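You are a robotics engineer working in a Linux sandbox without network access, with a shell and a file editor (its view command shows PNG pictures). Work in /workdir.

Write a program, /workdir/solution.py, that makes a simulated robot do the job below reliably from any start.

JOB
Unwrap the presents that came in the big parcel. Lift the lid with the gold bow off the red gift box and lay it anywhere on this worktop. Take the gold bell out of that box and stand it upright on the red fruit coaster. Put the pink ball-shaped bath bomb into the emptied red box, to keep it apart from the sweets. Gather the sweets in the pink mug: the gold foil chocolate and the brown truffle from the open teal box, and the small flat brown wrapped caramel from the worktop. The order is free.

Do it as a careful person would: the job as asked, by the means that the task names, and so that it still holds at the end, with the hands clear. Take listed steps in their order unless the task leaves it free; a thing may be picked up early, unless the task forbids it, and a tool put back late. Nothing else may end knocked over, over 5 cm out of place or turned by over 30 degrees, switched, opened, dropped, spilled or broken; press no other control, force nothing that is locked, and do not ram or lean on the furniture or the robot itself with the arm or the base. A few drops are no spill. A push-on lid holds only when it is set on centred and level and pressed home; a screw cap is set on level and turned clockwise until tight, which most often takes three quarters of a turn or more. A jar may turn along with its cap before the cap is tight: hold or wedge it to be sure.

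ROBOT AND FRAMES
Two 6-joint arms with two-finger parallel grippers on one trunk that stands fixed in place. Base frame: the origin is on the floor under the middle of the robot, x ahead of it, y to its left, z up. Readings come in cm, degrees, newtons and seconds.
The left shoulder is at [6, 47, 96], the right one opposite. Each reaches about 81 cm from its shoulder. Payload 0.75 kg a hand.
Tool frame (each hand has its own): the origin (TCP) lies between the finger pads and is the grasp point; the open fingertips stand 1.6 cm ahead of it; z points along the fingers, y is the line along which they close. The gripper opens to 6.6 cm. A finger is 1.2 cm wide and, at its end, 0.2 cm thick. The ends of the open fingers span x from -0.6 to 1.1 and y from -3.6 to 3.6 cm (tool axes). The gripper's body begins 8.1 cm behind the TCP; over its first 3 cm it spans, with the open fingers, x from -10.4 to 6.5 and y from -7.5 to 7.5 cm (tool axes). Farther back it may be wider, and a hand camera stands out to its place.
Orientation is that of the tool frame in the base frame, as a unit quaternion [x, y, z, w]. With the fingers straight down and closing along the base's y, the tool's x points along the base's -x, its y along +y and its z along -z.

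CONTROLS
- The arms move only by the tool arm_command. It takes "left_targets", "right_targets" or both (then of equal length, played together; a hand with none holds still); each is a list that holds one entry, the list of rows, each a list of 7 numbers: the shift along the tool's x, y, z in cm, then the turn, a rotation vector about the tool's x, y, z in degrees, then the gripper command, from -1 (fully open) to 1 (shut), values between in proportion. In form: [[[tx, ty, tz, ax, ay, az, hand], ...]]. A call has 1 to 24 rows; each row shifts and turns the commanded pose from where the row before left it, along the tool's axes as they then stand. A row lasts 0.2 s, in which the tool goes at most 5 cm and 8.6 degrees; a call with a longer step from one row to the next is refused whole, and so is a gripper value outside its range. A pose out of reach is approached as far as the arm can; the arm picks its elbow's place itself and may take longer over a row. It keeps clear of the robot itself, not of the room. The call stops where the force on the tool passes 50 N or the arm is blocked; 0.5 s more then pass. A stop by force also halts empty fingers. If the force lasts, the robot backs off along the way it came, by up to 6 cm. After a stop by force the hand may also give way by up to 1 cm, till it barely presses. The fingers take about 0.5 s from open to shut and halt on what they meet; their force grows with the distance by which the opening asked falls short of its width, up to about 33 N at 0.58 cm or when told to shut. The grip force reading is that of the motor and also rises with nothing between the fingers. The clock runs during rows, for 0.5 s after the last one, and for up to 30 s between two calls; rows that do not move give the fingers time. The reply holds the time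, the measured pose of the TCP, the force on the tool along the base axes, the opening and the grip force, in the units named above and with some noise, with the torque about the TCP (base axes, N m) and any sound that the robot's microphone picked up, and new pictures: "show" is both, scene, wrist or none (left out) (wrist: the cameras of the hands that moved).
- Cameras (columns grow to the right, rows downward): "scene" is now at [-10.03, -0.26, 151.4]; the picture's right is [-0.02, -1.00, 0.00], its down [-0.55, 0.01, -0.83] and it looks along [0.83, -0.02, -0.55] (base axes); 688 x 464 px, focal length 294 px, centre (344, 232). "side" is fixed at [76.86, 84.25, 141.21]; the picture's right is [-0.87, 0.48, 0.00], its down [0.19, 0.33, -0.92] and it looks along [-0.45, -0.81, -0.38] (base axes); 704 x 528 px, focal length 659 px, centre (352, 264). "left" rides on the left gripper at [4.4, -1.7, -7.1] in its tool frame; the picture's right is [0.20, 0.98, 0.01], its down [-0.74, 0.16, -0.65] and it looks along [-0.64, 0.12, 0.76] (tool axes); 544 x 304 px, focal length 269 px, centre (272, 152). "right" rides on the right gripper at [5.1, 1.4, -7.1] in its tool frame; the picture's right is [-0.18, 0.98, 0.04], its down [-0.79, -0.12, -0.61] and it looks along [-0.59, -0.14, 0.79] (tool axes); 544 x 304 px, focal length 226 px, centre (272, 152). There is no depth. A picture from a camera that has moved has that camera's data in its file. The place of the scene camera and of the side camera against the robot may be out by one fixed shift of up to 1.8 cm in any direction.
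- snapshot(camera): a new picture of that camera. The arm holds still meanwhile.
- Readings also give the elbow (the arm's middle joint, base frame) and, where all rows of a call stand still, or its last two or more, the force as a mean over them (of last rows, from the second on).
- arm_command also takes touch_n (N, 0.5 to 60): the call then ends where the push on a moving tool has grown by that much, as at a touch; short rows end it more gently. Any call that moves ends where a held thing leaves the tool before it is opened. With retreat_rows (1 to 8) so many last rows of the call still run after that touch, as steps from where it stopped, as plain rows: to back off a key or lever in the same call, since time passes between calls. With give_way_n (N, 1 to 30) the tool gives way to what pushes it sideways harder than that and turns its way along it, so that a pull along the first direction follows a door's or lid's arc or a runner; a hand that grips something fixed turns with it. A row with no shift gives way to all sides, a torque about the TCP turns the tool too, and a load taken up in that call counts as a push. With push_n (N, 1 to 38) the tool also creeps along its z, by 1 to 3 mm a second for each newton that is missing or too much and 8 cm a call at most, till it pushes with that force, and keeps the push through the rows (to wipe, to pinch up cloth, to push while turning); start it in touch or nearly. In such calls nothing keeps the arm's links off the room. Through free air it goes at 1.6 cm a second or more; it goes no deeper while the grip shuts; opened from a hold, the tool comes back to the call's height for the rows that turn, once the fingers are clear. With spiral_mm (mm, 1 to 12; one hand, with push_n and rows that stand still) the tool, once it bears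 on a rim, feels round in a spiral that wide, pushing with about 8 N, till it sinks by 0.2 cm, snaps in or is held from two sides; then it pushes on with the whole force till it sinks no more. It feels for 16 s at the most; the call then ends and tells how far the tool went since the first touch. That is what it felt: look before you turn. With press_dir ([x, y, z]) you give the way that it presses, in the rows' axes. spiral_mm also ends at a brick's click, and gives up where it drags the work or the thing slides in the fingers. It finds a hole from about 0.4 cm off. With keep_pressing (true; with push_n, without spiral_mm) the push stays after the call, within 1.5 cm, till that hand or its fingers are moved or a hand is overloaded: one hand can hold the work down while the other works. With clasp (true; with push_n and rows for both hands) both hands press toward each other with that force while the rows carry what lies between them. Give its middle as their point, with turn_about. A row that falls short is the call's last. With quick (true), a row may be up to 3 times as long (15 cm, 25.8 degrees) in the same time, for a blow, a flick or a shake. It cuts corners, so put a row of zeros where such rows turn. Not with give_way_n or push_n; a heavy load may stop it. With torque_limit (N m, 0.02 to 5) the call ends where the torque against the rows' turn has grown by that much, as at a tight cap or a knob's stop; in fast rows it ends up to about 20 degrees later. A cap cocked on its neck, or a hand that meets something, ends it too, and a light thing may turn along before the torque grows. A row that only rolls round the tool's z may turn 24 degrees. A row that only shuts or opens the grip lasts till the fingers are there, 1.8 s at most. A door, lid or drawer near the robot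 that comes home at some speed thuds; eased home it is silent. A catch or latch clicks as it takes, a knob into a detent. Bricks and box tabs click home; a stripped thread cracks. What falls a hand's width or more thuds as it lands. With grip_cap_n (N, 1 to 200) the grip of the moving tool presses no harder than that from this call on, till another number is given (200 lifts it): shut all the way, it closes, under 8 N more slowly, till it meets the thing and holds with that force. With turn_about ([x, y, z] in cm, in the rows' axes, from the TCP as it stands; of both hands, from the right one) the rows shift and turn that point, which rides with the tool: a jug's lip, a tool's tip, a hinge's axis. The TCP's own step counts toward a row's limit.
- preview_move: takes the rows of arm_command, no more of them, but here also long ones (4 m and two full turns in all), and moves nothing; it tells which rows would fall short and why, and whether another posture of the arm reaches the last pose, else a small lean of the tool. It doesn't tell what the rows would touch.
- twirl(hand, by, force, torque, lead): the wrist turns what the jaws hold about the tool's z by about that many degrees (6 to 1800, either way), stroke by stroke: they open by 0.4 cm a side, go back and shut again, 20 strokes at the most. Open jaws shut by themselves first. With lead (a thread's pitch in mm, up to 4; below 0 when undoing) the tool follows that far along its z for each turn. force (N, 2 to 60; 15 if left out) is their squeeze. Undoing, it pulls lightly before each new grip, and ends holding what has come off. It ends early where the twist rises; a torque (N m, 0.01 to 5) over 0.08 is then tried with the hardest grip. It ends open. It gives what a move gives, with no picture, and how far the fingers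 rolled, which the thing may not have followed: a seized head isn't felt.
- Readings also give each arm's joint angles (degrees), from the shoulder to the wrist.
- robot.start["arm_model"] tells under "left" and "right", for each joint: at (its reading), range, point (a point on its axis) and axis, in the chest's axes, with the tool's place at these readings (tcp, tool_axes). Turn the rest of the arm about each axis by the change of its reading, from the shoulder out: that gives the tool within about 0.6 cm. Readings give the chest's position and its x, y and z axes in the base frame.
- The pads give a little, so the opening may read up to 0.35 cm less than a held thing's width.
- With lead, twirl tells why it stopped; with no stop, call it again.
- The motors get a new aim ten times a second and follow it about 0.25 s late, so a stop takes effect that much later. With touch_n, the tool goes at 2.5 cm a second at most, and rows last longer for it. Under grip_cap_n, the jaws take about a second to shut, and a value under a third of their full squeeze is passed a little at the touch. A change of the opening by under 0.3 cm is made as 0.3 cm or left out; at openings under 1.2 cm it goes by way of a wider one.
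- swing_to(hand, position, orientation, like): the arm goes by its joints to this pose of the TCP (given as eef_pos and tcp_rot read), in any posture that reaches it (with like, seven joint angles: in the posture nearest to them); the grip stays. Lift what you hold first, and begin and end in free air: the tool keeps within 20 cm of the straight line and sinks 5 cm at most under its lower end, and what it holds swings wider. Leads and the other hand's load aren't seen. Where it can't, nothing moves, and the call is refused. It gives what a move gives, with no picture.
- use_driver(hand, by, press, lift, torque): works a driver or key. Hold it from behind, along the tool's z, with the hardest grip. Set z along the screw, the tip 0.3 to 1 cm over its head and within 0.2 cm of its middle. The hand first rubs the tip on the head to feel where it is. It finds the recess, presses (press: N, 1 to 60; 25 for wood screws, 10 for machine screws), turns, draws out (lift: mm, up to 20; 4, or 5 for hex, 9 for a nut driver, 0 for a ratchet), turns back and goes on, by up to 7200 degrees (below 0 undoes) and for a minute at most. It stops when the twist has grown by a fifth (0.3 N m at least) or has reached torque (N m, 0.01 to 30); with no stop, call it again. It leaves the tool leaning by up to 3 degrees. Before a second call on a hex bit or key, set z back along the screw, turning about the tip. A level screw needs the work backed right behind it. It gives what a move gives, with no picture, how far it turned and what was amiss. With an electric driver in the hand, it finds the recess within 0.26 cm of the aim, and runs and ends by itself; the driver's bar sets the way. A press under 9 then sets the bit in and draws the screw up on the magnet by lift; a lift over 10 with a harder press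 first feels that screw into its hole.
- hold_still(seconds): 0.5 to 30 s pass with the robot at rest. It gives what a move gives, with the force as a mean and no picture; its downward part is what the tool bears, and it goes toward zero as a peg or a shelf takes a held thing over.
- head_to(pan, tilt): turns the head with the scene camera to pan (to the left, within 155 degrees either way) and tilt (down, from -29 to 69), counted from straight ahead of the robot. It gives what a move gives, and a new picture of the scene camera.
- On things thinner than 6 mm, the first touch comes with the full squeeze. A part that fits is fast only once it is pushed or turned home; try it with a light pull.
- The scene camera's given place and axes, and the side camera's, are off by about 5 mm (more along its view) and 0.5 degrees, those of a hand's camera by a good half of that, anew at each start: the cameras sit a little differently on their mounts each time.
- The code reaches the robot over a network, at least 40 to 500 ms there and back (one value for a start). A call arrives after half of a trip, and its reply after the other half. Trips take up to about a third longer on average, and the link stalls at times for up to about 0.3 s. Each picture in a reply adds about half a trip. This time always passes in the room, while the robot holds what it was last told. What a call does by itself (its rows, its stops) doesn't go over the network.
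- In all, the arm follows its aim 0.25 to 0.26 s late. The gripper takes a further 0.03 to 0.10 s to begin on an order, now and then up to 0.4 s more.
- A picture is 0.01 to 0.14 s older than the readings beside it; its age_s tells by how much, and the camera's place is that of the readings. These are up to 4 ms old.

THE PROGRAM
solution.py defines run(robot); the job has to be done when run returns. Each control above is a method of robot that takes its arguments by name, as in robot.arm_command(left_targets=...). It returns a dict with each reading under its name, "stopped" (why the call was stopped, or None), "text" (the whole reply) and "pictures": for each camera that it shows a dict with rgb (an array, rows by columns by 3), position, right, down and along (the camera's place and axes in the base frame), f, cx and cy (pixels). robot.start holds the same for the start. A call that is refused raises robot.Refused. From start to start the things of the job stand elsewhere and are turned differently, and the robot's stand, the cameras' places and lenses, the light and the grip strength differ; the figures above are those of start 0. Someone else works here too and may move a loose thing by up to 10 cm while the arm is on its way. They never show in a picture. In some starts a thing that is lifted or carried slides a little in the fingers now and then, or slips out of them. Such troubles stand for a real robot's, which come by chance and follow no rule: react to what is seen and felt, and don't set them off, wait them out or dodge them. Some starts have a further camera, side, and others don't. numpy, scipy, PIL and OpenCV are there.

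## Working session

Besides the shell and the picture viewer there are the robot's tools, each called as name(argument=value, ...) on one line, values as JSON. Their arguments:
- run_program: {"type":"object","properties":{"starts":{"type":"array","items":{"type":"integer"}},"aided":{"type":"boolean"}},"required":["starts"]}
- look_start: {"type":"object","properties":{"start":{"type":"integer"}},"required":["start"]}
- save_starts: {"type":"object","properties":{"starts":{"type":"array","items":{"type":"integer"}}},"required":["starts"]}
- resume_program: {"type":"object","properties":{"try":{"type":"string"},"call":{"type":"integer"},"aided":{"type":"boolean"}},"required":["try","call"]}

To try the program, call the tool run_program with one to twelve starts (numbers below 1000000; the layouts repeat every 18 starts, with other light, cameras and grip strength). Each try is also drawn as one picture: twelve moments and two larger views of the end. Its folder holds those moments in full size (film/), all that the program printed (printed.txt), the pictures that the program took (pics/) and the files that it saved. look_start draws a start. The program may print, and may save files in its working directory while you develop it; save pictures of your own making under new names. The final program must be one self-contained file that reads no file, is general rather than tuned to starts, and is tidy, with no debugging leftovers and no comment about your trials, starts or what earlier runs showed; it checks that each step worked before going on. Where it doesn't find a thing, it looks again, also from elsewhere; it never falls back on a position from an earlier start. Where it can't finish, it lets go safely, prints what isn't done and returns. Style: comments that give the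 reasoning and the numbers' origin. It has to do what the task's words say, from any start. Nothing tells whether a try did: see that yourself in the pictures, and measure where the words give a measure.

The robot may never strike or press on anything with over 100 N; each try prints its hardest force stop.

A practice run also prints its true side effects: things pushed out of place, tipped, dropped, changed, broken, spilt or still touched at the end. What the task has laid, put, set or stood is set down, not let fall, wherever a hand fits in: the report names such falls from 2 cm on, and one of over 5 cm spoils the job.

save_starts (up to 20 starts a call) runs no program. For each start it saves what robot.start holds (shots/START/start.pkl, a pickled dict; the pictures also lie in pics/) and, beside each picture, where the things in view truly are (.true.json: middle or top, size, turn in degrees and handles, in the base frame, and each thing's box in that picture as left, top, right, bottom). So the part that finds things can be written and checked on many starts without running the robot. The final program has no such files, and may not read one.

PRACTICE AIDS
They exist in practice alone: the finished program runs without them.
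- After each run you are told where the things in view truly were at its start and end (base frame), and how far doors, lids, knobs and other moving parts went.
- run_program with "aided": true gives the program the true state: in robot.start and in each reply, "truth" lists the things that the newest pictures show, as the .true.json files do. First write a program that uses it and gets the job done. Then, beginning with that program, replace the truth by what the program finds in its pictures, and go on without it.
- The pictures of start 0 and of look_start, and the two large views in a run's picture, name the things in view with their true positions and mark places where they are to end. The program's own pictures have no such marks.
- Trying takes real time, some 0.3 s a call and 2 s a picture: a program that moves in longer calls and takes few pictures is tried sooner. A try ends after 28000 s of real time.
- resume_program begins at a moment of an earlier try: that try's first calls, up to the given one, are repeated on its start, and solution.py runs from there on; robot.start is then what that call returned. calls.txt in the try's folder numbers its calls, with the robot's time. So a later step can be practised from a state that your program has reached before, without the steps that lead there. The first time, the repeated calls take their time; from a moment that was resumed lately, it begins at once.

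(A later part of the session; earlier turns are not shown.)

```bash
cd /workdir && cat src/g_job.py
```

```text
# ------------------------------------------------------------------------------------------- job

class Errand:
    """Bringing one thing to its place."""

    def __init__(self, name, grips, force, widths, target=None, place=None, after=()):
        self.name, self.grips, self.target, self.place = name, grips, target, place
        self.force, self.widths = force, widths  # the squeeze, and the gaps that mean it is held
        self.after = set(after)  # what has to be done first


# Chocolate keeps a dent from 7 N on; the rest is hard. The caramel is the last into the mug, as it fills it.
ERRANDS = [Errand("truffle", sweet_grips, 4.0, (1.7, 3.3), "mug", into_mug),
           Errand("foil chocolate", sweet_grips, 4.0, (1.3, 2.7), "mug", into_mug),
           Errand("caramel", caramel_grips, 6.0, (1.2, 3.25), "mug", into_mug),
           Errand("lid", lid_grips, 18.0, (1.0, 2.4)),
           Errand("bell", bell_grips, 18.0, (0.45, 1.6), "coaster", onto_coaster, after=["lid"]),
           Errand("bath bomb", bomb_grips, 12.0, (4.8, 6.7), "red box", into_red_box, after=["bell"])]
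# Where the task says that things are packed.
PACKED = {"truffle": "teal box", "foil chocolate": "teal box", "bell": "red box"}


class Job:
    def __init__(self, robot):
        self.robot, self.world = robot, World(robot)
        self.arms = list(self.world.arms.values())
        self.missed_at = []  # places where a thing was not seen just before the hand got there
        self.sweets = np.zeros(3)  # what the last look into the mug showed
        self.done = set()

    @property
    def carrier(self):
        """The arm that holds something, or None."""
        return next((arm for arm in self.arms if arm.load), None)

    # Moving

    def travel(self, arm, goal):
        arm.follow(plan_route(self.world, arm, goal), pace=2.5 if arm.load else 3.5, rest=2)

    def park(self, but=None):
        for arm in self.arms:
            home = inverse(arm.side, SHOULDER[arm.side] + [25, 0, 25], attitude(0, 5))
            if arm is not but and np.abs(arm.joints - home).max() > 8:
                self.travel(arm, home)

    def go(self, arm, p, axes):
        self.park(but=arm)
        self.travel(arm, arm.posture(p, axes))

    # Looking

    def look(self, point, distance, slant=0.0, away_from=()):
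        arms = [self.carrier] if self.carrier else self.arms
        plans = [plan_look(self.world, arm, point, distance, slant, away_from) for arm in arms]
        plan = min(plans, key=lambda plan: plan.cost + 0.05 * length(point - SHOULDER[plan.arm.side]))
        if plan.cost > 2 * Plan.WORST:
            raise Failed("no hand can be brought to look there")
        self.go(plan.arm, *plan.pose)
        if not plan.arm.load and plan.arm.opening < FULL_GAP:
            plan.arm.open_to(FULL_GAP)
        return self.world.picture(plan.arm.side)

    def survey(self, shift):
        """Pictures of the whole worktop, from places shifted by so much."""
        world = self.world
        self.park()
        reply = self.robot.head_to(pan=float(shift[1]), tilt=42)
        views = [View("scene", reply["pictures"]["scene"], world.belief, world.arms)]
        # Between the fingers a hand's camera takes in a patch some 25 cm wide.
        for spot in ((40, -60), (37, -42), (46, -28), (42, -12), (63, 6), (41, 8), (38, 30), (59, 28), (54, 48),
                     (36, 52)):
            views.append(self.look(np.r_[np.add(spot, shift), world.worktop], 34))
        return views

    def take_stock(self):
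        """The first survey: it sets the cameras right, and finds the things and the clutter between them."""
        world, views = self.world, self.survey((0, 0))
        for camera in {view.camera for view in views}:
            own = [view for view in views if view.camera == camera]
            world.learn_cast(own)
            if camera != "scene":
                world.learn_mount(own)
        # The large things set the cameras right before the small ones are sought.
        world.discover(views, "gift", "teal box", "mug", "bath bomb")
        world.calibrate(views)
        world.discover(views, "gift", "teal box", "mug", "bath bomb", "coaster")
        for view in views:
            world.update(view, world.standing, within=4)
        for name in world.standing:
            world.orient(views, name)
        world.remap()
        world.discover(views, "caramel")
        with contextlib.suppress(Failed):
            # The fingers have to spare the truffle's neighbour. If it is missed here, its own errand seeks it again.
            self.find("teal box")
            self.find("foil chocolate")

    def confirm(self, name):
        """Measure a thing from close by where it is believed to be, if need be from several sides."""
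        world, sights, ragged = self.world, [], KINDS[name].ragged
        vessel, point = world.vessel_of(name), world.at(name, world.kind(name).middle)
        distance = near = 25 if KINDS[vessel or name].high[0] > 6 else 21
        for _ in range(5 if ragged else 4):
            # Seen from straight above, the mug shows nothing pink and the bell's handle no length.
            view, before = self.look(point, distance, 30 if name in ("mug", "bell") else 0, sights), world.at(name)
            if name in world.update(view, [name, vessel]):
                # From one side alone, something else may pass for the caramel: a new place needs a second look.
                if not ragged or length(world.at(name) - before) < 1.5:
                    world.remap()
                    return True
                view.glimpses[name] = world.middle(name)
            sights.append((point - view.position) / length(point - view.position))
            # From farther off, the gap between the fingers takes in all places that it may have been moved to.
            distance = near if name in view.glimpses else 26 if vessel else 38
            point = view.glimpses.get(name, world.middle(vessel or name))
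        return False

    def whereabouts(self, name):
        """The states in which to look for a thing, the likeliest first, and how well each is known."""
        world, met = self.world, name in self.world.belief.slots
        last = world.at(name) if met else np.zeros(3)
        vessels = [vessel for vessel in ("teal box", "red box") if vessel in world.standing and KINDS[name].small
                   and (length(world.at(vessel) - last) < 16 if met else vessel == PACKED.get(name))]
        for vessel in vessels:
            yield np.r_[world.at(vessel)[:2], BOX_FLOOR, 0, 1, 1], 3.0
        for shift in ((5, -9), (-4, 8)):
            views = self.survey(shift)
            # Things stay near where they last were; but a ball rolls, and the caramel may have been mistaken.
            within = 25 if met and name not in ("bath bomb", "caramel") else np.inf
            for state in world.candidates(views, name, last, within)[:3]:
                world.put(name, state, 3.0)
                world.orient(views, name)
                yield world.belief[name], 3.0

    def find(self, name):
        """Measure a thing. If it is not where it was, look into the boxes near by, then all over."""
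        world = self.world
        if name in world.standing and self.confirm(name):
            return
        last = world.belief[name] if name in world.belief.slots else None
        for state, spread in self.whereabouts(name):
            world.put(name, state, spread)
            if self.confirm(name):
                return
        if last is not None:
            world.put(name, last, 10.0)
        world.standing.discard(name)
        raise Hopeless(f"the {name} was not found")

    # Handling

    def grip_state(self, source):
        """The state of the thing that a grip on source would hold."""
        return self.world.belief[source] + LID_SEAT * (source == "gift") * np.eye(6)[2]

    def destination(self, errand, arm, load, gap):
        """The plan for setting a load down: in its place, else on the worktop, on the way there."""
        world = self.world
        if errand.name == "lid":
            def liking(spots):
                # Near the box, but off the patch that both arms reach, where things are passed across.
                shared = np.exp(-(length(spots[:, :2] - [33, 0]) / 14) ** 2)
                return 0.12 * length(spots - world.at("gift")) + 5 * shared

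            return onto_worktop(world, arm, load, gap, liking), True
        plan = errand.place(world, arm, load, gap)
        nearest = min(SHOULDER, key=lambda side: length(world.at(errand.target) - SHOULDER[side]))
        # A tight fit is put up with only if the other hand would do no better.
        if plan.cost < Plan.WORST * (1 if arm.side == nearest else 0.65):
            return plan, True

        def stretch(spots):
            # With its fingers down, an arm reaches easily to 48 cm, and hardly beyond 66.
            return np.interp(length(spots - SHOULDER[nearest]), (48, 66, 80), (0, 7, Plan.WORST))

        return onto_worktop(world, arm, load, gap, stretch), False

    def choose_grip(self, errand, source):
        """The grip that is best for both picking up and setting down."""
        options = []
        for arm in self.arms:
            for grip in errand.grips(self.world, arm, source):
                if grip.cost < Plan.WORST:
                    load = Load(errand.name, self.grip_state(source), self.world.worktop, *grip.pose)
                    plan, final = self.destination(errand, arm, load, 0.9 * errand.widths[1])
                    if plan.cost < Plan.WORST:
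                        options.append((grip.cost + plan.cost + 20 * (not final), grip))
        if not options:
            raise Hopeless(f"no hand can reach the {errand.name} and carry it on")
        return min(options, key=lambda option: option[0])[1]

    def watch(self, plan, name, leeway):
        """Look once more at what the hand is heading for, and give up the plan if that has been moved."""
        world, before, place = self.world, plan.pose[0], self.world.at(name)
        for loose in {name, plan.vessel} - {None}:
            world.belief.loosen(loose, [0.15, 0.15, 0, 0, 0, 0])
        # A load hides most of what the hand's camera would show.
        view = world.picture("scene" if plan.arm.load else plan.arm.side)
        seen = name in world.update(view, [name, plan.vessel], within=0)
        world.nudge(plan.vessel)
        # If it was missed here before and yet found in place, the hand's shadow hides it.
        hidden = any(length(place - missed) < 0.6 for missed in self.missed_at)
        if length(plan.pose[0] - before) > leeway or not (seen or hidden) and world.gone(view, name):
            self.missed_at.append(place)
            raise Failed(f"the {name} is no longer where it was")

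    def pick_up(self, errand):
        world = self.world
        source = "gift" if errand.name == "lid" and "red box" not in world.standing else errand.name
        self.find(source)
        grip = self.choose_grip(errand, source)
        arm, (p, axes) = grip.arm, grip.pose
        # Drawn back along the camera's gaze, the hand keeps the thing in the middle of its picture.
        for back in (8, 10, 12, 14):
            start = p - back * axes @ arm.gaze
            if world.clearances(arm, arm.posture(start, axes)[None], FULL_GAP).min() > 1:
                break
        self.go(arm, start, axes)
        arm.learn()
        self.watch(grip, source, 1.2)
        arm.open_to(grip.gap)
        arm.line(grip.pose[0] - 7.5 * axes[:, 2], axes)
        for short in (4.5, 2.0, 0.0):
            p, axes = grip.pose
            if not arm.approach(p, axes, -axes[:, 2], short):
                raise Failed(f"the fingers were held up short of the {errand.name}")
            if short:
                self.watch(grip, source, 0.5)
        arm.shut(errand.force)
        for ease in (0.15, 0.3, 0.45, 0.65, 0.9):
            if arm.gap > errand.widths[1]:
                # So light a squeeze cannot drag the fingertips over what they rest on.
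                arm.line(p + ease * UP, axes)
                arm.shut(errand.force)
        if not errand.widths[0] < arm.gap < errand.widths[1]:
            arm.open_to(grip.gap)
            raise Failed(f"the fingers missed the {errand.name}")
        p, axes = arm.pose
        state = self.grip_state(source)
        # Closing has pushed the thing to the middle between the fingers.
        state[:2] -= ((world.middle(source) - p) @ axes[:, 1] * axes[:, 1])[:2]
        arm.load, held = Load(errand.name, state, world.worktop, p, axes), arm.gap
        world.standing.discard(source)
        if source == "gift":
            world.put("red box", world.belief["gift"] * [1, 1, 0, 1, 1, 1], 0.5)
        arm.line(p + UP * (KINDS[grip.vessel].high[2] + 1.5 if grip.vessel else 4), pace=1.0)
        if arm.gap < min(errand.widths[0], held - 0.3):
            raise Failed(f"the {errand.name} slipped out")

    def set_down(self, errand, plan, target=None):
        """Bring the load to where the plan says, and let go of it if the target is still there."""
        world, arm, (p, axes) = self.world, plan.arm, plan.pose
        if plan.cost > Plan.WORST:
            raise Failed(f"there is no place for the {errand.name} within reach")
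        lowest = (p + arm.load.points @ axes.T)[:, 2].min() - world.worktop
        rise = KINDS[plan.vessel].high[2] + 2 - lowest if plan.vessel else 3
        self.go(arm, p + (rise + 1.5) * UP, axes)
        arm.learn()
        arm.line(p + rise * UP, axes)
        arm.learn()
        if target:
            self.watch(plan, target, 0.8)
        p, axes = plan.pose
        if plan.vessel == "mug":
            arm.approach(p, axes, UP)
        elif arm.approach(p, axes, UP, 1.1):
            arm.touch_down(p, axes, 2.0)
        held = arm.gap
        if held < errand.widths[0]:
            raise Failed(f"the {errand.name} slipped out")
        if arm.pose[0][2] > p[2] + 2.5:
            raise Failed(f"the {errand.name} was held up above its place")
        if target == "mug":
            self.watch(plan, target, 1.5)
        self.let_go(arm, plan.gap)
        if held > FULL_GAP - 0.6:
            self.shed(arm, held)
        arm.line(np.r_[arm.pose[0][:2], p[2] + (rise if plan.vessel else 4)], pace=1.0)
        if target == "mug":
            # In the mug the fingers could hardly open; what still clings to them drops now.
            arm.open_to(FULL_GAP)

    def shed(self, arm, held):
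        """Make sure that a ball as wide as the open fingers stays behind when they rise."""
        p, axes = arm.pose
        # Fingers on a slant leave along their faces; going straight up, the lower one would set the ball rolling.
        out = UP - axes[2, 1] * axes[:, 1]
        for aside in (-2.2, 2.2, -3.0):
            here = arm.pose[0]
            arm.line(here + out * (p[2] + 3 - here[2]) / out[2], axes, pace=0.7)
            arm.open_to(held - 0.7)
            loose = arm.gap < held - 0.35
            if not loose:
                arm.line(p, axes, pace=1.0)
            arm.open_to(FULL_GAP)
            if loose:
                return
            # Behind their tips the fingers stand wider apart: there the ball comes loose, and they leave sideways.
            arm.line(p - 1.8 * out, axes, pace=0.7)
            arm.line(p - 1.0 * out + aside * axes[:, 0] * [1, 1, 0], axes, pace=0.7)

    def let_go(self, arm, gap):
        """Open the fingers and note where the thing should now be."""
        world, load, (p, axes) = self.world, arm.load, arm.pose
        arm.load = None
        x, y, _ = p + axes @ (load.foot if load.name == "bell" else load.middle)
        state = np.r_[x, y, 0, bearing(axes @ load.axes[:, 0]), load.state[4:]]
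        world.put(load.name, state, 1.0)
        if world.vessel_of(load.name):
            state[2] = MUG_FLOOR if world.vessel_of(load.name) == "mug" else BOX_FLOOR
        elif "coaster" in world.standing and world.distance("coaster", world.at(load.name)) < 0:
            state[2] = COASTER_HEIGHT
        world.put(load.name, state, 1.0)
        if load.name == "lid" and world.distance("red box", world.at("lid")) < 0:
            # It has fallen back on its box: into its seat, or up to 2 cm higher onto the rim.
            world.standing -= {"lid", "red box"}
            world.put("gift", state + np.eye(6)[2], 1.0)
            world.belief.loosen("gift", np.eye(6)[2])
        arm.open_to(gap)

    def put_aside(self, errand):
        """Stand the load on the nearest bare spot."""
        arm = self.carrier
        here = arm.pose[0]
        self.set_down(errand, onto_worktop(self.world, arm, arm.load, arm.gap, lambda spots: 0.2 * length(spots - here)))

    def recover(self, errand):
        """After a failure: note a load that is lost, and lift the hands clear."""
        arm = self.carrier
        if arm:
            with contextlib.suppress(Failed):
                # What merely lies between the fingers stays behind now.
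                arm.line(arm.pose[0] + 1.5 * UP, pace=1.0)
            arm.shut(errand.force)
            if arm.gap < errand.widths[0]:
                self.let_go(arm, 2.0)
        for arm in self.arms:
            if arm.pose[0][2] < self.world.worktop + 14:
                arm.line(np.r_[arm.pose[0][:2], self.world.worktop + 15], pace=1.0)

    def check(self, errand):
        """Look whether the thing has come to rest where it belongs."""
        world, name, target = self.world, errand.name, errand.target
        if target == "mug":
            world.standing.discard(name)
            self.find("mug")
            before, self.sweets = self.sweets, world.sweets_in_mug(self.look(world.middle("mug"), 21))
            # Of the smallest sweet some 3 square cm show. Mottling is the less sure sign.
            return np.maximum(self.sweets - before, 0) @ [1, 1, 0.5] > 2
        self.find(name)
        if target and target not in world.seen:
            self.find(target)
        if target == "coaster":
            # So far off its middle, the bell's lip still rests on the coaster.
            return length((world.at(name) - world.at(target))[:2]) < 1.8
        return world.vessel_of(name) == target

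    def attempt(self, errand):
        """Go on with an errand from wherever it stands. True once it is done."""
        world, target, arm = self.world, errand.target, self.carrier
        seen = world.update(world.picture("scene"), world.standing)
        if arm is None:
            if target and world.vessel_of(errand.name) == target:
                return self.check(errand)  # it has slipped out right over its place
            if target:
                self.find(target)
            self.pick_up(errand)
        # A hand can look past a slim load. If the target is not found so, the search needs free hands.
        elif target and not (arm.gap < 4 and self.confirm(target) or target in seen):
            self.put_aside(errand)
            return False
        arm = self.carrier
        plan, final = self.destination(errand, arm, arm.load, arm.gap)
        self.set_down(errand, plan, target if final else None)
        if final and not self.check(errand):
            raise Failed(f"the {errand.name} is not in its place")
        return final

    def carry_out(self, errand):
        """Try an errand until it works, and end with empty hands."""
        for _ in range(7):
            try:
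                if self.attempt(errand):
                    self.done.add(errand.name)
                    return
            except Failed as failure:
                print(f"{errand.name}: {failure}")
                with contextlib.suppress(Failed):
                    self.recover(errand)
                if isinstance(failure, Hopeless):
                    break
        with contextlib.suppress(Failed):
            if self.carrier:
                self.put_aside(errand)
        if self.carrier:
            # With no bare spot in reach, it is lowered onto whatever lies below.
            arm, (p, axes) = self.carrier, self.carrier.pose
            with contextlib.suppress(Failed):
                arm.touch_down(p, axes, p[2] - self.world.worktop)
            self.let_go(arm, arm.gap + 1)
            self.recover(errand)

    def work(self):
        self.take_stock()
        # What fails at first may work once the other things are out of the way.
        for errand in ERRANDS * 2:
            if errand.name not in self.done and errand.after <= self.done:
                self.carry_out(errand)
        self.park()


def run(robot):
    job = Job(robot)
    try:
        job.work()
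    except Failed as failure:
        print("Stopped:", failure)
    for errand in ERRANDS:
        if errand.name not in job.done:
            print(f"Not done: bringing the {errand.name} to the {errand.target or 'worktop'}.")
```

```bash
cd /workdir && sed -n '/ERRAND lid/,/ERRAND bell/p' runs/031_start143/out.txt | cut -c1-260 | head -60; grep -n SOUND runs/031_start148/out.txt runs/031_start143/out.txt; sed -n 160,180p runs/031_start148/calls.txt | cut -c1-250; ls runs/031_start148
```

```text
145 ERRAND lid
146 view44 s all: GIFT0 TEAL0 MUG0 COAS0 BATH0 
149 view45 l gift: GIFT0 TEAL0 COAS0 
149 PLAN lid_grips left [-11.1   2.    0.5   0.2] cost 0.23 p [ 43.3  11.4 103.2] q [ -40   28   56   -9   90 -126] 
152 view46 l gift: GIFT0 TEAL0 
156   approach True (-2,-1,2)(0,0,3) off [0.1  0.84 4.14]
157 view47 l gift: TEAL0 mug- 
159   approach True (1,-1,0)(-1,0,-4) off [0.18 0.34 2.33]
160 view48 l gift: TEAL0 
162   approach True (1,0,2)(-1,1,-1) off [ 0.06 -0.09  0.07]
164   shut 1.40 20.70
165 PLAN onto_worktop left [37.  46.8 91.3] cost 4.47 p [36.7 49.3 95.7] q [ 11  -6 118 -12  69 -82] 
165   route True room 3.74 1.84 h 12 13 13 14 14 14 14 13 11 8
170   approach True (-1,1,0)(0,0,-1) off [0.02 0.04 1.16]
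176   touch_down True (0,1,0)(0,1,0)(0,1,0)(0,1,-1)(0,0,-3)(-1,0,-6) off [ 0.07 -0.03 -0.05]
177   let go 1.40 3.35
181 view49 l lid: LID1 MUG0 
181 ERRAND bell
160 279.0 s arm_command
161 280.8 s arm_command
162 281.8 s arm_command
163 284.2 s arm_command
164 289.4 s arm_command
165 290.4 s arm_command
166 291.4 s arm_command
167 292.4 s arm_command
168 293.4 s arm_command
169 294.4 s arm_command
170 295.3 s arm_command
171 296.3 s arm_command
172 297.3 s arm_command
173 298.5 s arm_command
174 300.5 s arm_command
175 305.2 s arm_command
176 306.3 s arm_command
177 306.4 s snapshot
178 307.2 s snapshot
179 311.3 s arm_command
180 311.4 s snapshot
calls.txt
film
film.png
fric.txt
out.txt
pics
printed.txt
solution.py
state_102_cara.pkl
state_143_lid.pkl
state_177_bell.pkl
state_214_bath.pkl
state_28_truf.pkl
state_65_foil.pkl
v01.jpg
v02.jpg
v03.jpg
v04.jpg
v05.jpg
v06.jpg
v07.jpg
v08.jpg
v09.jpg
v10.jpg
v11.jpg
v12.jpg
v13.jpg
v14.jpg
v15.jpg
v16.jpg
v17.jpg
v18.jpg
v19.jpg
v20.jpg
v21.jpg
v22.jpg
v23.jpg
v24.jpg
v25.jpg
v26.jpg
v27.jpg
v28.jpg
v29.jpg
v30.jpg
v31.jpg
v32.jpg
v33.jpg
v34.jpg
v35.jpg
v36.jpg
v37.jpg
v38.jpg
v39.jpg
v40.jpg
v41.jpg
v42.jpg
v43.jpg
v44.jpg
v45.jpg
v46.jpg
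v47.jpg
v48.jpg
v49.jpg
v50.jpg
v51.jpg
v52.jpg
v53.jpg
v54.jpg
v55.jpg
v56.jpg
v57.jpg
v58.jpg
v59.jpg
v60.jpg
v61.jpg
v62.jpg
v63.jpg
v64.jpg
v65.jpg
v66.jpg
v67.jpg
v68.jpg
v69.jpg
v70.jpg
v71.jpg
v72.jpg
v73.jpg
v74.jpg
views.pkl
```

```bash
cd /workdir && cat src/f_plan.py
```

```text
# -------------------------------------------------------------------------------------- planning

class Plan:
    """The best tool pose of a family, found by a random search that narrows down on its best finds.

    family(*parameters) gives positions, axes and a cost; nearness to joint bounds and obstacles is added.
    """

    WORST = 30.0  # the cost of fingers 3 mm inside a wall, which a light box still gives way to

    def __init__(self, world, arm, family, bounds, gap, load=None, ignore=None, vessel=None, margin=0.0, effort=400):
        self.world, self.arm, self.family, self.gap = world, arm, family, gap
        self.load, self.ignore, self.vessel, self.margin = load, ignore, vessel, margin
        low, high = np.array(bounds, float).T
        random = np.random.default_rng(0)
        tries = random.uniform(low, high, (effort * len(low), len(low)))
        for spread in (0.08, 0.04, 0.02, 0.01, 0.0):
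            costs = self.rate(tries)
            best = tries[np.argsort(costs)[:12]]
            self.choice, self.cost = best[0], costs.min()
            nearby = np.repeat(best, 15, 0) + random.normal(0, spread, (180, len(low))) * (high - low)
            tries = np.vstack([best, np.clip(nearby, low, high)])

    def rate(self, tries):
        p, axes, cost = self.family(*tries.T)
        q = inverse(self.arm.side, p, axes)
        slack = self.arm.slack(q)
        cost = cost + np.where(slack > 0, 2 * np.exp(-np.abs(slack) / 4), 1000 - slack)
        hopeful = cost < self.WORST
        if hopeful.any():
            rooms = self.world.clearances(self.arm, q[hopeful], self.gap, self.load, self.ignore, self.vessel)
            rooms -= self.margin
            if not self.margin:
                # The clutter map errs on the large side, so it weighs in but forbids no grip.
                cost[hopeful] += 14 / (1 + np.exp(np.minimum(rooms[0], 9) / np.where(rooms[0] > 0, 0.7, 2.5)))
                rooms = rooms[1:]
            tight = 12 * np.exp(-np.maximum(rooms, -1) / 0.33) + np.exp(-np.maximum(rooms, 0) / 1.2)
            cost[hopeful] += tight.sum(0)
        return np.where(hopeful, cost, cost + 500)

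    @property
    def pose(self):
        """The chosen pose, for the things' places as they are now believed."""
        p, axes, _ = self.family(*self.choice[:, None])
        return p[0], axes[0]


def plan_route(world, arm, goal):
    """The postures on the way to goal: the joints turn evenly, and the hand rises over what lies between.

    The way is tried at many heights, and the cheapest course through that grid is found step by step.
    A load goes low, where a slip does least harm; an empty hand gives things a wide berth.
    """
    p, axes, _ = forward(arm.side, np.array([arm.joints, goal]))
    levels = np.sort(np.r_[p[:, 2], world.worktop + np.arange(3, 40, 1.5)])
    first, last = np.searchsorted(levels, p[:, 2])
    q = np.linspace(*([arm.posture(np.r_[p[i, :2], z], axes[i]) for z in levels] for i in (0, 1)), 30)
    q = arm.bounded(q)
    p, axes, _ = forward(arm.side, q)
    lowest = arm.load.points if arm.load else block((0, 1), (-3.4, 3.4), (TIP,))
    height = p[..., 2] + (axes[..., 2, :] @ lowest.T).min(-1) - world.worktop
    rooms = world.clearances(arm, q.reshape(-1, 6), arm.gap, arm.load).reshape(-1, *height.shape)
    # The clutter map errs on the large side, so it must not outweigh a thing that is surely there.
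    rooms = np.array([np.maximum(rooms[0], 0), *np.maximum([*rooms[1:], height], -1)])
    # With these weights a load keeps some 3 cm from everything, and an empty hand 5 cm.
    if arm.load:
        rate = 1 + 50 * np.exp(-rooms / 0.7).sum(0) + 0.2 * np.abs(height)
    else:
        rate = 1 + 50 * np.exp(-rooms / 1.0).sum(0) + 0.1 * np.maximum(15 - height, 0)
    across, upward = (length(np.diff(p, axis=i)) + np.abs(np.diff(q, axis=i)).max(-1) / 5 for i in (0, 1))
    climbs = np.cumsum(np.pad(upward * (rate[:, 1:] + rate[:, :-1]), ((0, 0), (1, 0))), 1)
    strides = np.pad(across * (rate[1:] + rate[:-1]), ((1, 0), (0, 0)))
    totals, origins = np.where(np.arange(len(levels)) == first, 0, np.inf), []
    for stride, climb in zip(strides, climbs):
        options = (totals + stride)[:, None] + np.abs(climb[:, None] - climb)
        totals = options.min(0)
        origins.append(options.argmin(0))
    route = []
    for postures, origin in zip(q[::-1], origins[::-1]):
        route += [postures[round(k)] for k in np.linspace(last, origin[last], abs(last - origin[last]) + 1)]
        last = origin[last]
    return route[::-1]


def tilted(heading, tilt):
    """Turns that swing what points down toward this heading."""
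    return turn(UP, heading) @ turn(Y, -tilt) @ turn(UP, -heading)


def plan_look(world, arm, point, distance, slant, away_from):
    """A pose that shows the point at that slant from above, past the fingers and all else that could hide it."""
    gaze = world.picture(arm.side).clearest_gaze() if arm.load else arm.gaze
    out = bearing(point - SHOULDER[arm.side])
    inside = [name for name in world.standing if world.distance(name, point) < 0]
    vessel = any(KINDS[name].wall for name in inside)

    def family(yaw, heading, tilt, far):
        axes = tilted(out + heading, tilt) @ attitude(out + yaw)
        sight = axes @ gaze
        off_slant = (np.degrees(np.arccos(-sight[:, 2])) - slant) / (10 if vessel else 28)
        cost = 0.2 * (far - distance) + off_slant ** 2 + (yaw / 70) ** 2 + (tilt * heading / 2000) ** 2
        ray = point - np.arange(2, 20, 1.5)[:, None, None] * sight
        for name in world.standing.difference(inside):
            cost += 1.5 * np.clip(3 - world.distance(name, ray).min(0), 0, 5)
        for earlier in away_from:
            cost += 4 * np.exp(-(length(sight - earlier) / 0.3) ** 2)
        return point - axes @ arm.lens - far[:, None] * sight, axes, cost

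    bounds = [(-150, 150), (-60, 60), (-25, 60), (distance, 70)]
    return Plan(world, arm, family, bounds, FULL_GAP, arm.load, margin=2.5)


def lid_grips(world, arm, name):
    """Across one of the bow's two stiff loops, which stand 1.8 cm high; the knot is too low for a firm hold."""
    def family(pitch, along, loop, flip):
        axes = attitude(world.belief[name][3] + BOW_SKEW + 180 * np.round(flip), pitch)
        spot = (np.sign(loop) * along)[:, None] * turn(UP, BOW_SKEW)[:, 0] + (KINDS[name].high[2] + 1.1) * UP
        return world.at(name, spot) - axes @ [0.45, 0, 0.9], axes, (pitch / 35) ** 2 + 3 * (along - 2.0) ** 2

    return [Plan(world, arm, family, [band, (1.8, 2.8), (-1, 1), (0, 1)], 4.6, ignore=name)
            for band in ((-25, 20), (20, 38), (38, 56))]


def bell_grips(world, arm, name):
    """Across the bulge of the wooden handle, 7.3 cm above the bell's lip."""
    def family(yaw, pitch, depth):
        axes = attitude(yaw, pitch)
        pinch = 0.4 * X + depth[:, None] * UP
        cost = (pitch / 40) ** 2 + 2 * (depth - 0.2) ** 2
        return world.at(name, (0, 0, 7.3)) - np.einsum("nij,nj->ni", axes, pinch), axes, cost

    return [Plan(world, arm, family, [(-180, 180), band, (0.2, 0.9)], 3.8, ignore=name, vessel=world.vessel_of(name))
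            for band in ((-15, 20), (20, 32), (32, 42), (42, 56))]


def bomb_grips(world, arm, name):
    """About its middle. Its belt can be as wide as the open fingers; on a slant it is narrower."""
    width = 2 * KINDS[name].high[0] * world.belief[name][4]
    slant = np.interp(width, (5.9, 6.6), (0, 38))

    def family(yaw, pitch, lean):
        axes = attitude(yaw, pitch, lean)
        p = world.middle(name) - axes @ [0.45, 0, 0.7]
        tips = p[:, None, 2] + axes[:, 2] @ block((0, 1), (-3.4, 3.4), (TIP,)).T - world.worktop
        cost = (pitch / 35) ** 2 + ((np.abs(lean) - slant) / 4) ** 2 + 30 * np.maximum(0.3 - tips.min(1), 0)
        return p, axes, cost

    return [Plan(world, arm, family, [(-180, 180), pitches, leans], FULL_GAP, ignore=name)
            for pitches in ((-30, 15), (15, 50)) for leans in ((-42, 0), (0, 42))]


def sweet_grips(world, arm, name):
    """About its middle, by the very fingertips, since the fingers hardly fit into the box or the mug."""
    vessel = world.vessel_of(name)

    def family(yaw, pitch, lean):
        axes = attitude(yaw, pitch, lean)
        return world.middle(name) - axes @ [0.45, 0, 1.0], axes, (pitch / 25) ** 2 + (lean / 12) ** 2

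    gap = 2 * KINDS[name].high[0] + (0.65 if vessel else 2.0)
    return [Plan(world, arm, family, [(-180, 180), (-35, 45), (-25, 25)], gap, ignore=name, vessel=vessel)]


def caramel_grips(world, arm, name):
    """Across it, behind its middle and on a slant, so that it can be fed into the mug end first.

    Its sides are steep only in their lowest 7 mm, so the fingertips' lower corners all but meet the worktop.
    """
    def family(pitch, along, flip):
        yaw = world.belief[name][3] + flip
        axes = attitude(yaw, pitch)
        spot = world.at(name) - (np.sign(pitch) * along)[:, None] * turn(UP, yaw)[..., 0]
        spot[:, 2] += 0.5 * np.abs(axes[:, 2, 0]) + 0.2
        return spot - axes @ [0.45, 0, FINGER[0, 0]], axes, (pitch / 45) ** 2 + 2 * (along - 1.3) ** 2

    return [Plan(world, arm, family, [band, (0, 1.3), (flip, flip)], 4.6, ignore=name)
            for band in ((-42, -25), (-25, -5), (5, 32), (32, 50)) for flip in (0, 180)]


def upright_over(load, spot, yaw, tip=0.0):
    """The tool poses that stand the load there, turned to yaw and tipped a little about the closing line."""
    axes = turn(UP, yaw) @ load.axes.T @ turn(Y, -np.asarray(tip, float))
    return spot - axes @ load.foot, axes


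def onto_coaster(world, arm, load, gap):
    """Tipped by a few degrees, which gains reach, the broad bell still rocks upright by itself."""
    def family(yaw, tip, dx, dy):
        spot = world.at("coaster") + np.c_[dx, dy, COASTER_HEIGHT + 3.1 * np.abs(np.radians(tip))]
        return *upright_over(load, spot, yaw, tip), (tip / 4) ** 2 + 3 * (dx ** 2 + dy ** 2)

    return Plan(world, arm, family, [(-180, 180), (-9, 9), (-0.7, 0.7), (-0.7, 0.7)], gap + 2, load, "coaster")


def into_red_box(world, arm, load, gap):
    def family(yaw, pitch, lean, dx, dy, above):
        axes = attitude(yaw, pitch, lean)
        spot = world.at("red box") + np.c_[dx, dy, BOX_FLOOR + length(load.middle - load.foot) + above]
        return spot - axes @ load.middle, axes, (pitch / 25) ** 2 + (lean / 12) ** 2 + 4 * above

    bounds = [(-180, 180), (-30, 35), (-10, 10), (-2, 2), (-2, 2), (0, 1.2)]
    return Plan(world, arm, family, bounds, FULL_GAP, load, vessel="red box")


def into_mug(world, arm, load, gap):
    """As deep as the fingers fit. The caramel is longer than the mug is wide, so it has to go in steeply."""
    long = load.name == "caramel"

    def family(yaw, pitch, lean, dx, dy, height):
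        axes = attitude(yaw, pitch, lean)
        cost = 2.5 * (height - MUG_HEIGHT + 3.5) + 0.5 * (dx ** 2 + dy ** 2)
        if long:
            cost += 60 * np.maximum(0.8 - np.abs(axes[:, 2] @ load.axes[:, 0]), 0)
        return world.at("mug") + np.c_[dx, dy, height] - axes @ load.middle, axes, cost

    bounds = [(-180, 180), (-45, 50), (-45, 45), (-1.5, 1.5), (-1.5, 1.5), (MUG_HEIGHT - 3.5, MUG_HEIGHT + 1)]
    return Plan(world, arm, family, bounds, gap + 0.4, load, vessel="mug")


def onto_worktop(world, arm, load, gap, liking):
    """On a bare spot; liking(spots) is the cost of each."""
    free = world.free_radius(load.name)
    outline = (load.points - load.foot) @ load.axes * [1, 1, 0]

    def family(x, y, yaw):
        spot = np.c_[x, y, np.full(len(x), world.worktop)]
        room = cell_values(free, spot[:, None] + outline @ turn(UP, -yaw)).min(1)
        room = np.minimum(room, cell_values(free, spot) - KINDS[load.name].high[1])
        cost = liking(spot) + 5 * np.exp(-room / 1.5) + 100 * (room <= 0) - 0.5 * np.cos(np.radians(yaw - load.state[3]))
        return *upright_over(load, spot, yaw), cost

    bounds = [(20, 65), (-60, 60), (-180, 180)]
    return Plan(world, arm, family, bounds, min(gap + 2, FULL_GAP), load, load.name, effort=2500)
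```

```bash
cd /workdir && cat src/e_arm.py src/b_shapes.py
```

```text
# ------------------------------------------------------------------------------------------ arms

class Failed(Exception):
    """A step did not work; the text says why."""


class Hopeless(Failed):
    """As things stand, trying again would not help."""


class Load:
    """A thing in the fingers: its foot, axes and shape in the tool frame."""

    def __init__(self, name, state, worktop, p, tool):
        kind = KINDS[name]
        self.name, self.state = name, state
        self.foot = (placed(np.zeros(3), state, worktop) - p) @ tool
        self.middle = (placed(kind.middle, state, worktop) - p) @ tool
        self.axes = tool.T @ turn(UP, state[3])
        self.parts = [(placed(part, state, worktop) - p) @ tool for part in kind.parts + kind.extras]
        points = np.vstack(self.parts)
        if len(points) < 30:
            points = np.unique(((points[:, None] + points) / 2).reshape(-1, 3).round(2), axis=0)
        # Farthest-point sampling keeps the extremes, which are what can collide.
        chosen = [length(points - self.middle).argmax()]
        for _ in range(39):
            chosen.append(length(points[:, None] - points[chosen]).min(1).argmax())
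        self.points = points[chosen]


class Arm:
    """One arm, moved in true joint angles, that is, readings corrected by the calibration."""

    # Friction holds each joint this far behind its command (a little under the measured half band).
    FRICTION = np.array([0.12, 0.8, 0.4, 0.12, 0.15, 0.12])

    def __init__(self, robot, side, belief):
        self.robot, self.side, self.belief = robot, side, belief
        self.read(robot.start)
        self.adopt_reading()
        self.opening, self.load = FULL_GAP, None
        self.lens = (np.array(robot.start["pictures"][side]["position"]) - self.read_p) @ self.read_axes
        self.gaze = np.array([0.5, 0, 1.0]) - self.lens  # from the lens to between the fingertips
        self.gaze /= length(self.gaze)

    def read(self, reply):
        self.read_p = np.array(reply[self.side + "_eef_pos"], float)
        self.read_axes = Rotation.from_quat(reply[self.side + "_tcp_rot"]).as_matrix()
        self.motors = inverse(self.side, self.read_p, self.read_axes)
        self.gap = reply[self.side + "_finger_gap"]

    def adopt_reading(self):
        """Rows are relative to the robot's last command, so that command is tracked here."""
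        self.aim = self.read_p, self.read_axes
        self.wanted = self.motors.copy()
        self.trim, self.way = np.zeros(6), np.zeros(6)

    def error(self, q):
        return joint_error(self.side, q, self.belief[self.side])

    @property
    def joints(self):
        return self.motors + self.error(self.motors)

    @property
    def pose(self):
        return forward(self.side, self.joints)[:2]

    def slack(self, q):
        """Degrees left to the nearest joint bound; below 0 the posture is out of reach."""
        motors = q - self.belief[self.side][:6]
        out = UPPER_ARM * np.sin(np.radians(q[..., 1] + CRANK)) + FOREARM * np.sin(np.radians(q[..., 1] + q[..., 2]))
        # The wrist also keeps 14 cm off the waist's axis, near which the waist would have to whirl.
        return np.minimum(np.minimum(motors - JOINT_LOW, JOINT_HIGH - motors).min(-1), 2 * (out - 14))

    def bounded(self, q):
        """The nearest postures that the joints can take; on the way they may pass their bounds a little."""
        offsets = self.belief[self.side][:6]
        return np.clip(q, JOINT_LOW - 2.5 + offsets, JOINT_HIGH + 2.5 + offsets)

    def send(self, rows, **options):
        grip = float(np.clip(1 - 2 * self.opening / FULL_GAP, -1, 1))
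        rows = [[*map(float, row), grip] for row in rows]
        for first in range(0, len(rows), 24):
            try:
                reply = self.robot.arm_command(**{self.side + "_targets": [rows[first:first + 24]]}, **options)
            except self.robot.Refused as refusal:
                self.adopt_reading()
                raise Failed(str(refusal)) from refusal
            self.read(reply)
            if reply["stopped"] or "out of reach" in reply["text"]:
                self.adopt_reading()
                raise Failed(reply["stopped"] or "the arm fell short")

    def follow(self, path, pace=3.5, rest=1):
        """Go through the postures of path, at most pace cm a row, easing in and out."""
        path = np.atleast_2d(path)
        path = np.vstack([self.motors, path - self.error(path - self.error(path))])
        path = np.clip(path, JOINT_LOW - 2.5, JOINT_HIGH + 2.5)
        # Rows needed for each leg; a degree at the three big joints moves the tool up to 1.2 cm.
        steps = np.diff(path, axis=0)
        p = forward(self.side, path)[0]
        need = np.max([length(np.diff(p, axis=0)) / pace, length(steps[:, :3]) / (2.2 * pace),
                       np.abs(steps[:, 3:]).max(1) / min(6.0, 3 * pace)], axis=0)
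        marks = np.r_[0, np.cumsum(need + 1e-6)]
        count = int(np.ceil(marks[-1])) + (2 if marks[-1] > 1 else 0)
        speeds = np.minimum(1, np.minimum(np.arange(count) + 1, count - np.arange(count)) / 3)
        rows, before = [], self.motors
        for t in np.cumsum(speeds) / speeds.sum() * marks[-1]:
            q = np.array([np.interp(t, marks, column) for column in path.T])
            moved = np.abs(q - before) > 0.08
            self.way = np.where(moved, np.sign(q - before), self.way)
            before = np.where(moved, q, before)
            rows += self.rows_to(*forward(self.side, q + self.lead(q))[:2])
        self.wanted = path[-1]
        self.send(rows + [np.zeros(6)] * rest)

    def lead(self, q):
        """How far beyond q the command has to lie. The shoulder's sag and friction grow with reach."""
        out = length((forward(self.side, q)[0] - SHOULDER[self.side])[:2]) - 30
        return self.trim + self.way * self.FRICTION + out * (0.012 * self.way[1] - 0.025) * np.eye(6)[1]

    def rows_to(self, p, axes):
        """Rows from the last command to this pose, within the 5 cm and 8.6 degrees of a row."""
        start, frame = self.aim
        spin = rotation_vector(frame.T @ axes)
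        count = int(max(length(p - start) / 4.8, length(spin) / 8.3)) + 1
        self.aim = p, axes
        return [np.r_[(frame @ rotation(spin * i / count)).T @ (p - start), spin] / count for i in range(count)]

    def miss(self):
        """From where the tool is to where it was sent."""
        return forward(self.side, self.wanted)[0] - self.read_p

    def learn(self, share=0.8):
        """In free air, what a joint falls short by is sag, to be added to later commands."""
        self.trim = np.clip(self.trim + share * np.clip(self.wanted - self.motors, -1.5, 1.5), -3, 3)

    def posture(self, p, axes):
        """Joint angles for a pose; beyond reach the fingers tilt away from the shoulder as far as needed."""
        out = p - SHOULDER[self.side]
        cosine = (out @ out + HAND ** 2 - WRIST_REACH ** 2) / (2 * HAND * length(out))
        excess = np.degrees(np.arccos(axes[:, 2] @ out / length(out)) - np.arccos(np.clip(cosine, -1, 1)))
        hinge = np.cross(axes[:, 2], out)
        return inverse(self.side, p, turn(hinge / length(hinge), max(excess, 0)) @ axes)

    def line(self, p, axes=None, pace=1.5):
        """Move the tool along a straight line."""
        start, frame = self.pose
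        spin = np.zeros(3) if axes is None else rotation_vector(frame.T @ axes)
        shares = np.linspace(0, 1, int(length(p - start)) + 2)[1:]
        self.follow([self.posture(start + t * (p - start), frame @ rotation(t * spin)) for t in shares], pace)

    def approach(self, p, axes, back, short=0.0):
        """Come from the side of back to so far short of p, each leg mending the last one's miss.

        False if the tool is held up: it stays behind, and does not come on when asked once more.
        """
        for left in (9.5, 8.0, 6.0, 4.5, 3.2, 2.0, 1.1, 0.4, 0.0):
            if left == short or short < left < (self.pose[0] - p) @ back - 0.5:
                self.line(p + left * back, axes)
                behind = -self.miss() @ back
                if behind > 0.7:
                    self.learn(0.7 / behind)
                    self.line(p + left * back, axes)
                    if -self.miss() @ back > behind - 0.2:
                        self.learn(-0.7 / behind)
                        return False
                self.learn()
        return True

    def touch_down(self, p, axes, beyond):
        """Sink toward p and up to so far beyond. At a touch the soft arm stays behind its command."""
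        least = np.inf
        for height in np.arange(self.pose[0][2] - p[2] - 0.3, -beyond, -0.3):
            self.line(p + height * UP, axes)
            least = min(least, -self.miss()[2])
            if -self.miss()[2] > max(least, -0.1) + 0.45:
                return True
        return False

    def open_to(self, gap):
        self.opening = min(gap, FULL_GAP)
        for _ in range(3):
            self.send([np.zeros(6)] * 2)
            if abs(self.gap - self.opening) < 0.35:
                return

    def shut(self, force):
        """Close with that force until the fingers have come to rest."""
        self.opening = 0.0
        for _ in range(6):
            before = self.gap
            self.send([np.zeros(6)] * 2, grip_cap_n=force)
            if abs(self.gap - before) < 0.05:
                return


# ---------------------------------------------------------------------------------------- shapes

def block(xs, ys, zs):
    return np.array(list(itertools.product(xs, ys, zs)), float)


def square(side, low, high):
    return block((-side / 2, side / 2), (-side / 2, side / 2), (low, high))


def lathe(profile, count=28):
    """Corner points of a round body, from (radius, height) pairs."""
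    a = np.linspace(0, 2 * np.pi, count, endpoint=False)
    return np.vstack([np.c_[r * np.cos(a), r * np.sin(a), np.full(count, z)] for r, z in profile])


def ball(width, height):
    a = np.linspace(0.1, np.pi - 0.1, 13)
    return lathe(zip(width / 2 * np.sin(a), height / 2 * (1 - np.cos(a))))


class Kind:
    """How a thing looks: convex parts about its foot, and the colour class that fills them."""

    def __init__(self, parts, colour, period=0, size_spread=0.005, hollow=None, marks=(), extras=(), wall=0.0):
        self.parts, self.colour, self.size_spread = parts, colour, size_spread
        self.period = period  # the turn after which it looks the same; 0 for a round thing
        self.hollow = hollow  # an opening that shows another colour
        self.marks = marks  # (part, colour, least share): what tells it from things of like colour
        self.extras = list(extras)  # parts to keep clear of that are left out of the outline
        self.wall = wall  # a vessel's wall thickness
        self.ragged = colour == "mottled"  # its outline is known only roughly
        points = np.vstack(parts)
        self.low, self.high = points.min(0), points.max(0)
        self.middle = (self.low + self.high) / 2
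        self.small = self.high[1] < 3.5  # it fits into the boxes


# The goods' sizes, as measured. Each thing's own scale is estimated as well, within size_spread.
BOX_SIDE, BOX_HEIGHT, TEAL_SIDE, TEAL_HEIGHT, BOX_FLOOR = 13.05, 9.75, 10.0, 6.25, 0.4
LID_SIDE, LID_HEIGHT, LID_SEAT, BOW_SKEW = 13.8, 2.4, 7.6, 6.5
MUG_RADIUS, MUG_HEIGHT, MUG_FLOOR = 3.92, 9.6, 1.0
COASTER_HEIGHT = 0.4
LID = square(LID_SIDE, 0, LID_HEIGHT)
BOW = block((-4.2, 4.2), (-0.9, 0.9), (LID_HEIGHT, LID_HEIGHT + 1.8))
KNOT = square(5, LID_HEIGHT, LID_HEIGHT + 0.6)
MUG_HANDLE = block((MUG_RADIUS, 7.7), (-0.7, 0.7), (2.0, 8.5))
BELL_SKIRT = lathe([(3.1, 0), (3.1, 0.2), (2.15, 1.6)])
BELL_DOME = lathe([(2.15, 1.6), (1.65, 3.9), (0.8, 4.85)])
BELL_STEM = lathe([(0.36, 4.8), (0.36, 6.0), (0.46, 6.7)], 12)
BELL_KNOB = lathe([(0.46, 6.7), (0.6, 7.35), (0.24, 8.3)], 12)
KINDS = {
    "gift": Kind([square(BOX_SIDE, 0, BOX_HEIGHT), LID + LID_SEAT * UP], "red with gold", 90,
                 marks=[(KNOT + LID_SEAT * UP, "gold", 0.25)], extras=[BOW + LID_SEAT * UP]),
    "red box": Kind([square(BOX_SIDE, 0, BOX_HEIGHT)], "red", 90, wall=0.3),
    "lid": Kind([LID], "red with gold", 90, marks=[(KNOT, "gold", 0.25)], extras=[BOW]),
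    "teal box": Kind([square(TEAL_SIDE, 0, TEAL_HEIGHT)], "teal", 90, wall=0.3),
    "mug": Kind([lathe([(3.1, 0), (3.6, 0.35), (3.85, 1.2), (MUG_RADIUS, MUG_HEIGHT)])], "pink",
                hollow=lathe([(MUG_RADIUS + 0.05, MUG_HEIGHT)]), extras=[MUG_HANDLE], wall=0.45),
    "coaster": Kind([np.vstack([lathe([(1.3, 0), (1.3, COASTER_HEIGHT)], 12) + corner
                                for corner in square(6.7, 0, 0)[::2]])], "colourful", 90,
                    marks=[(square(8.8, 0, 0.4), "red", 0.3), (square(5.8, 0, 0.4), "green or blue", 0.08)]),
    "bath bomb": Kind([ball(6.1, 5.8)], "pale", size_spread=0.05, marks=[(ball(5, 5.5), "rosy", 0.3)]),
    "bell": Kind([BELL_SKIRT, BELL_DOME, BELL_STEM, BELL_KNOB], "brass or wood"),
    "truffle": Kind([ball(3.1, 2.2)], "cocoa", size_spread=0.02, marks=[(ball(2.5, 2.2), "dull", 0.6)]),
    "foil chocolate": Kind([ball(2.35, 1.8)], "foil", size_spread=0.02),
    "caramel": Kind([np.vstack([block((-4.7, 4.7), (-0.7, 0.7), (0.7,)),
                                block((-2.0, 2.0), (-1.35, 1.35), (0.3, 1.1)),
                                block((-1.7, 1.7), (-0.6, 0.6), (0, 1.8))])], "mottled", 180,
                    marks=[(block((-4, 4), (-1, 1), (0.9,)), *mark) for mark in (("dull", 0.8), ("brownish", 0.3))]),
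}
# Inside a box, glossy things mirror its colour (of the bell only the knob stands out), and its floor glares.
BOXED_KINDS = {"bell": Kind([BELL_KNOB], "wood on red"),
               "truffle": Kind(KINDS["truffle"].parts, "cocoa on teal"),
               "bath bomb": Kind(KINDS["bath bomb"].parts, "pale on red")}


def placed(points, state, worktop):
    """A thing's points in the base frame; state: x, y, foot over worktop, yaw, width and height scale."""
    a = np.radians(state[3])
    c, s = np.cos(a) * state[4], np.sin(a) * state[4]
    return points @ np.array([[c, s, 0], [-s, c, 0], [0, 0, state[5]]]) + [state[0], state[1], state[2] + worktop]


# Sections of a finger in the tool frame, measured in pictures: z, x from and to, and how far its
# inner and outer faces lie outside half the gap.
FINGER = np.array([[1.45, -0.04, 0.97, 0.0, 0.1], [-2.0, -1.18, 1.6, 0.28, 1.67], [-3.4, -1.9, 1.85, 0.45, 2.4],
                   [-5.3, -2.7, 2.9, 0.7, 2.8], [-6.4, -2.0, 2.2, 0.85, 2.85], [-8.1, -2.0, 2.0, 0.9, 2.85]])
# The rest of the hand: the fingers' rail, the motor, and the large bracket on the side of -x.
HAND_BLOCKS = [block((-2.1, 2.1), (-7.6, 7.6), (-10.6, -8.1)), block((-3.8, 3.0), (-3.0, 3.0), (-22.0, -10.6)),
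               block((-12.0, -3.8), (-2.4, 2.4), (-15.5, -9.8))]


def finger_slice(i, gap, sign):
    return np.vstack([block((x0, x1), sign * (gap / 2 + np.array([y0, y1])), (z,))
                      for z, x0, x1, y0, y1 in FINGER[i:i + 2]])


def hand_parts(gap):
    return [finger_slice(i, gap, sign) for sign in (-1, 1) for i in range(len(FINGER) - 1)] + HAND_BLOCKS


def hand_spheres(gap, lens):
    """Points along the hand's edges, each with the radius that has to stay free around it."""
    spheres = [[*(lens + [0.3, 0, -0.5]), 1.9]]
    for z in np.linspace(FINGER[0, 0], -7.5, 12):
        x0, x1, _, y = (np.interp(z, FINGER[::-1, 0], column[::-1]) for column in FINGER.T[1:])
        spheres += [[x, sign * (gap / 2 + y), z, 0] for x in (x0, x1) for sign in (-1, 1)]
    for part in HAND_BLOCKS:
        xs, ys, zs = (np.linspace(a, b, int((b - a) / step) + 2)
                      for a, b, step in zip(part.min(0), part.max(0), (3, 2.5, 7)))
        spheres += [[*point, 0.3] for point in block(xs, ys, zs) if point[2] == zs[-1] or abs(point[1]) == ys[-1]]
    return np.array(spheres)
```

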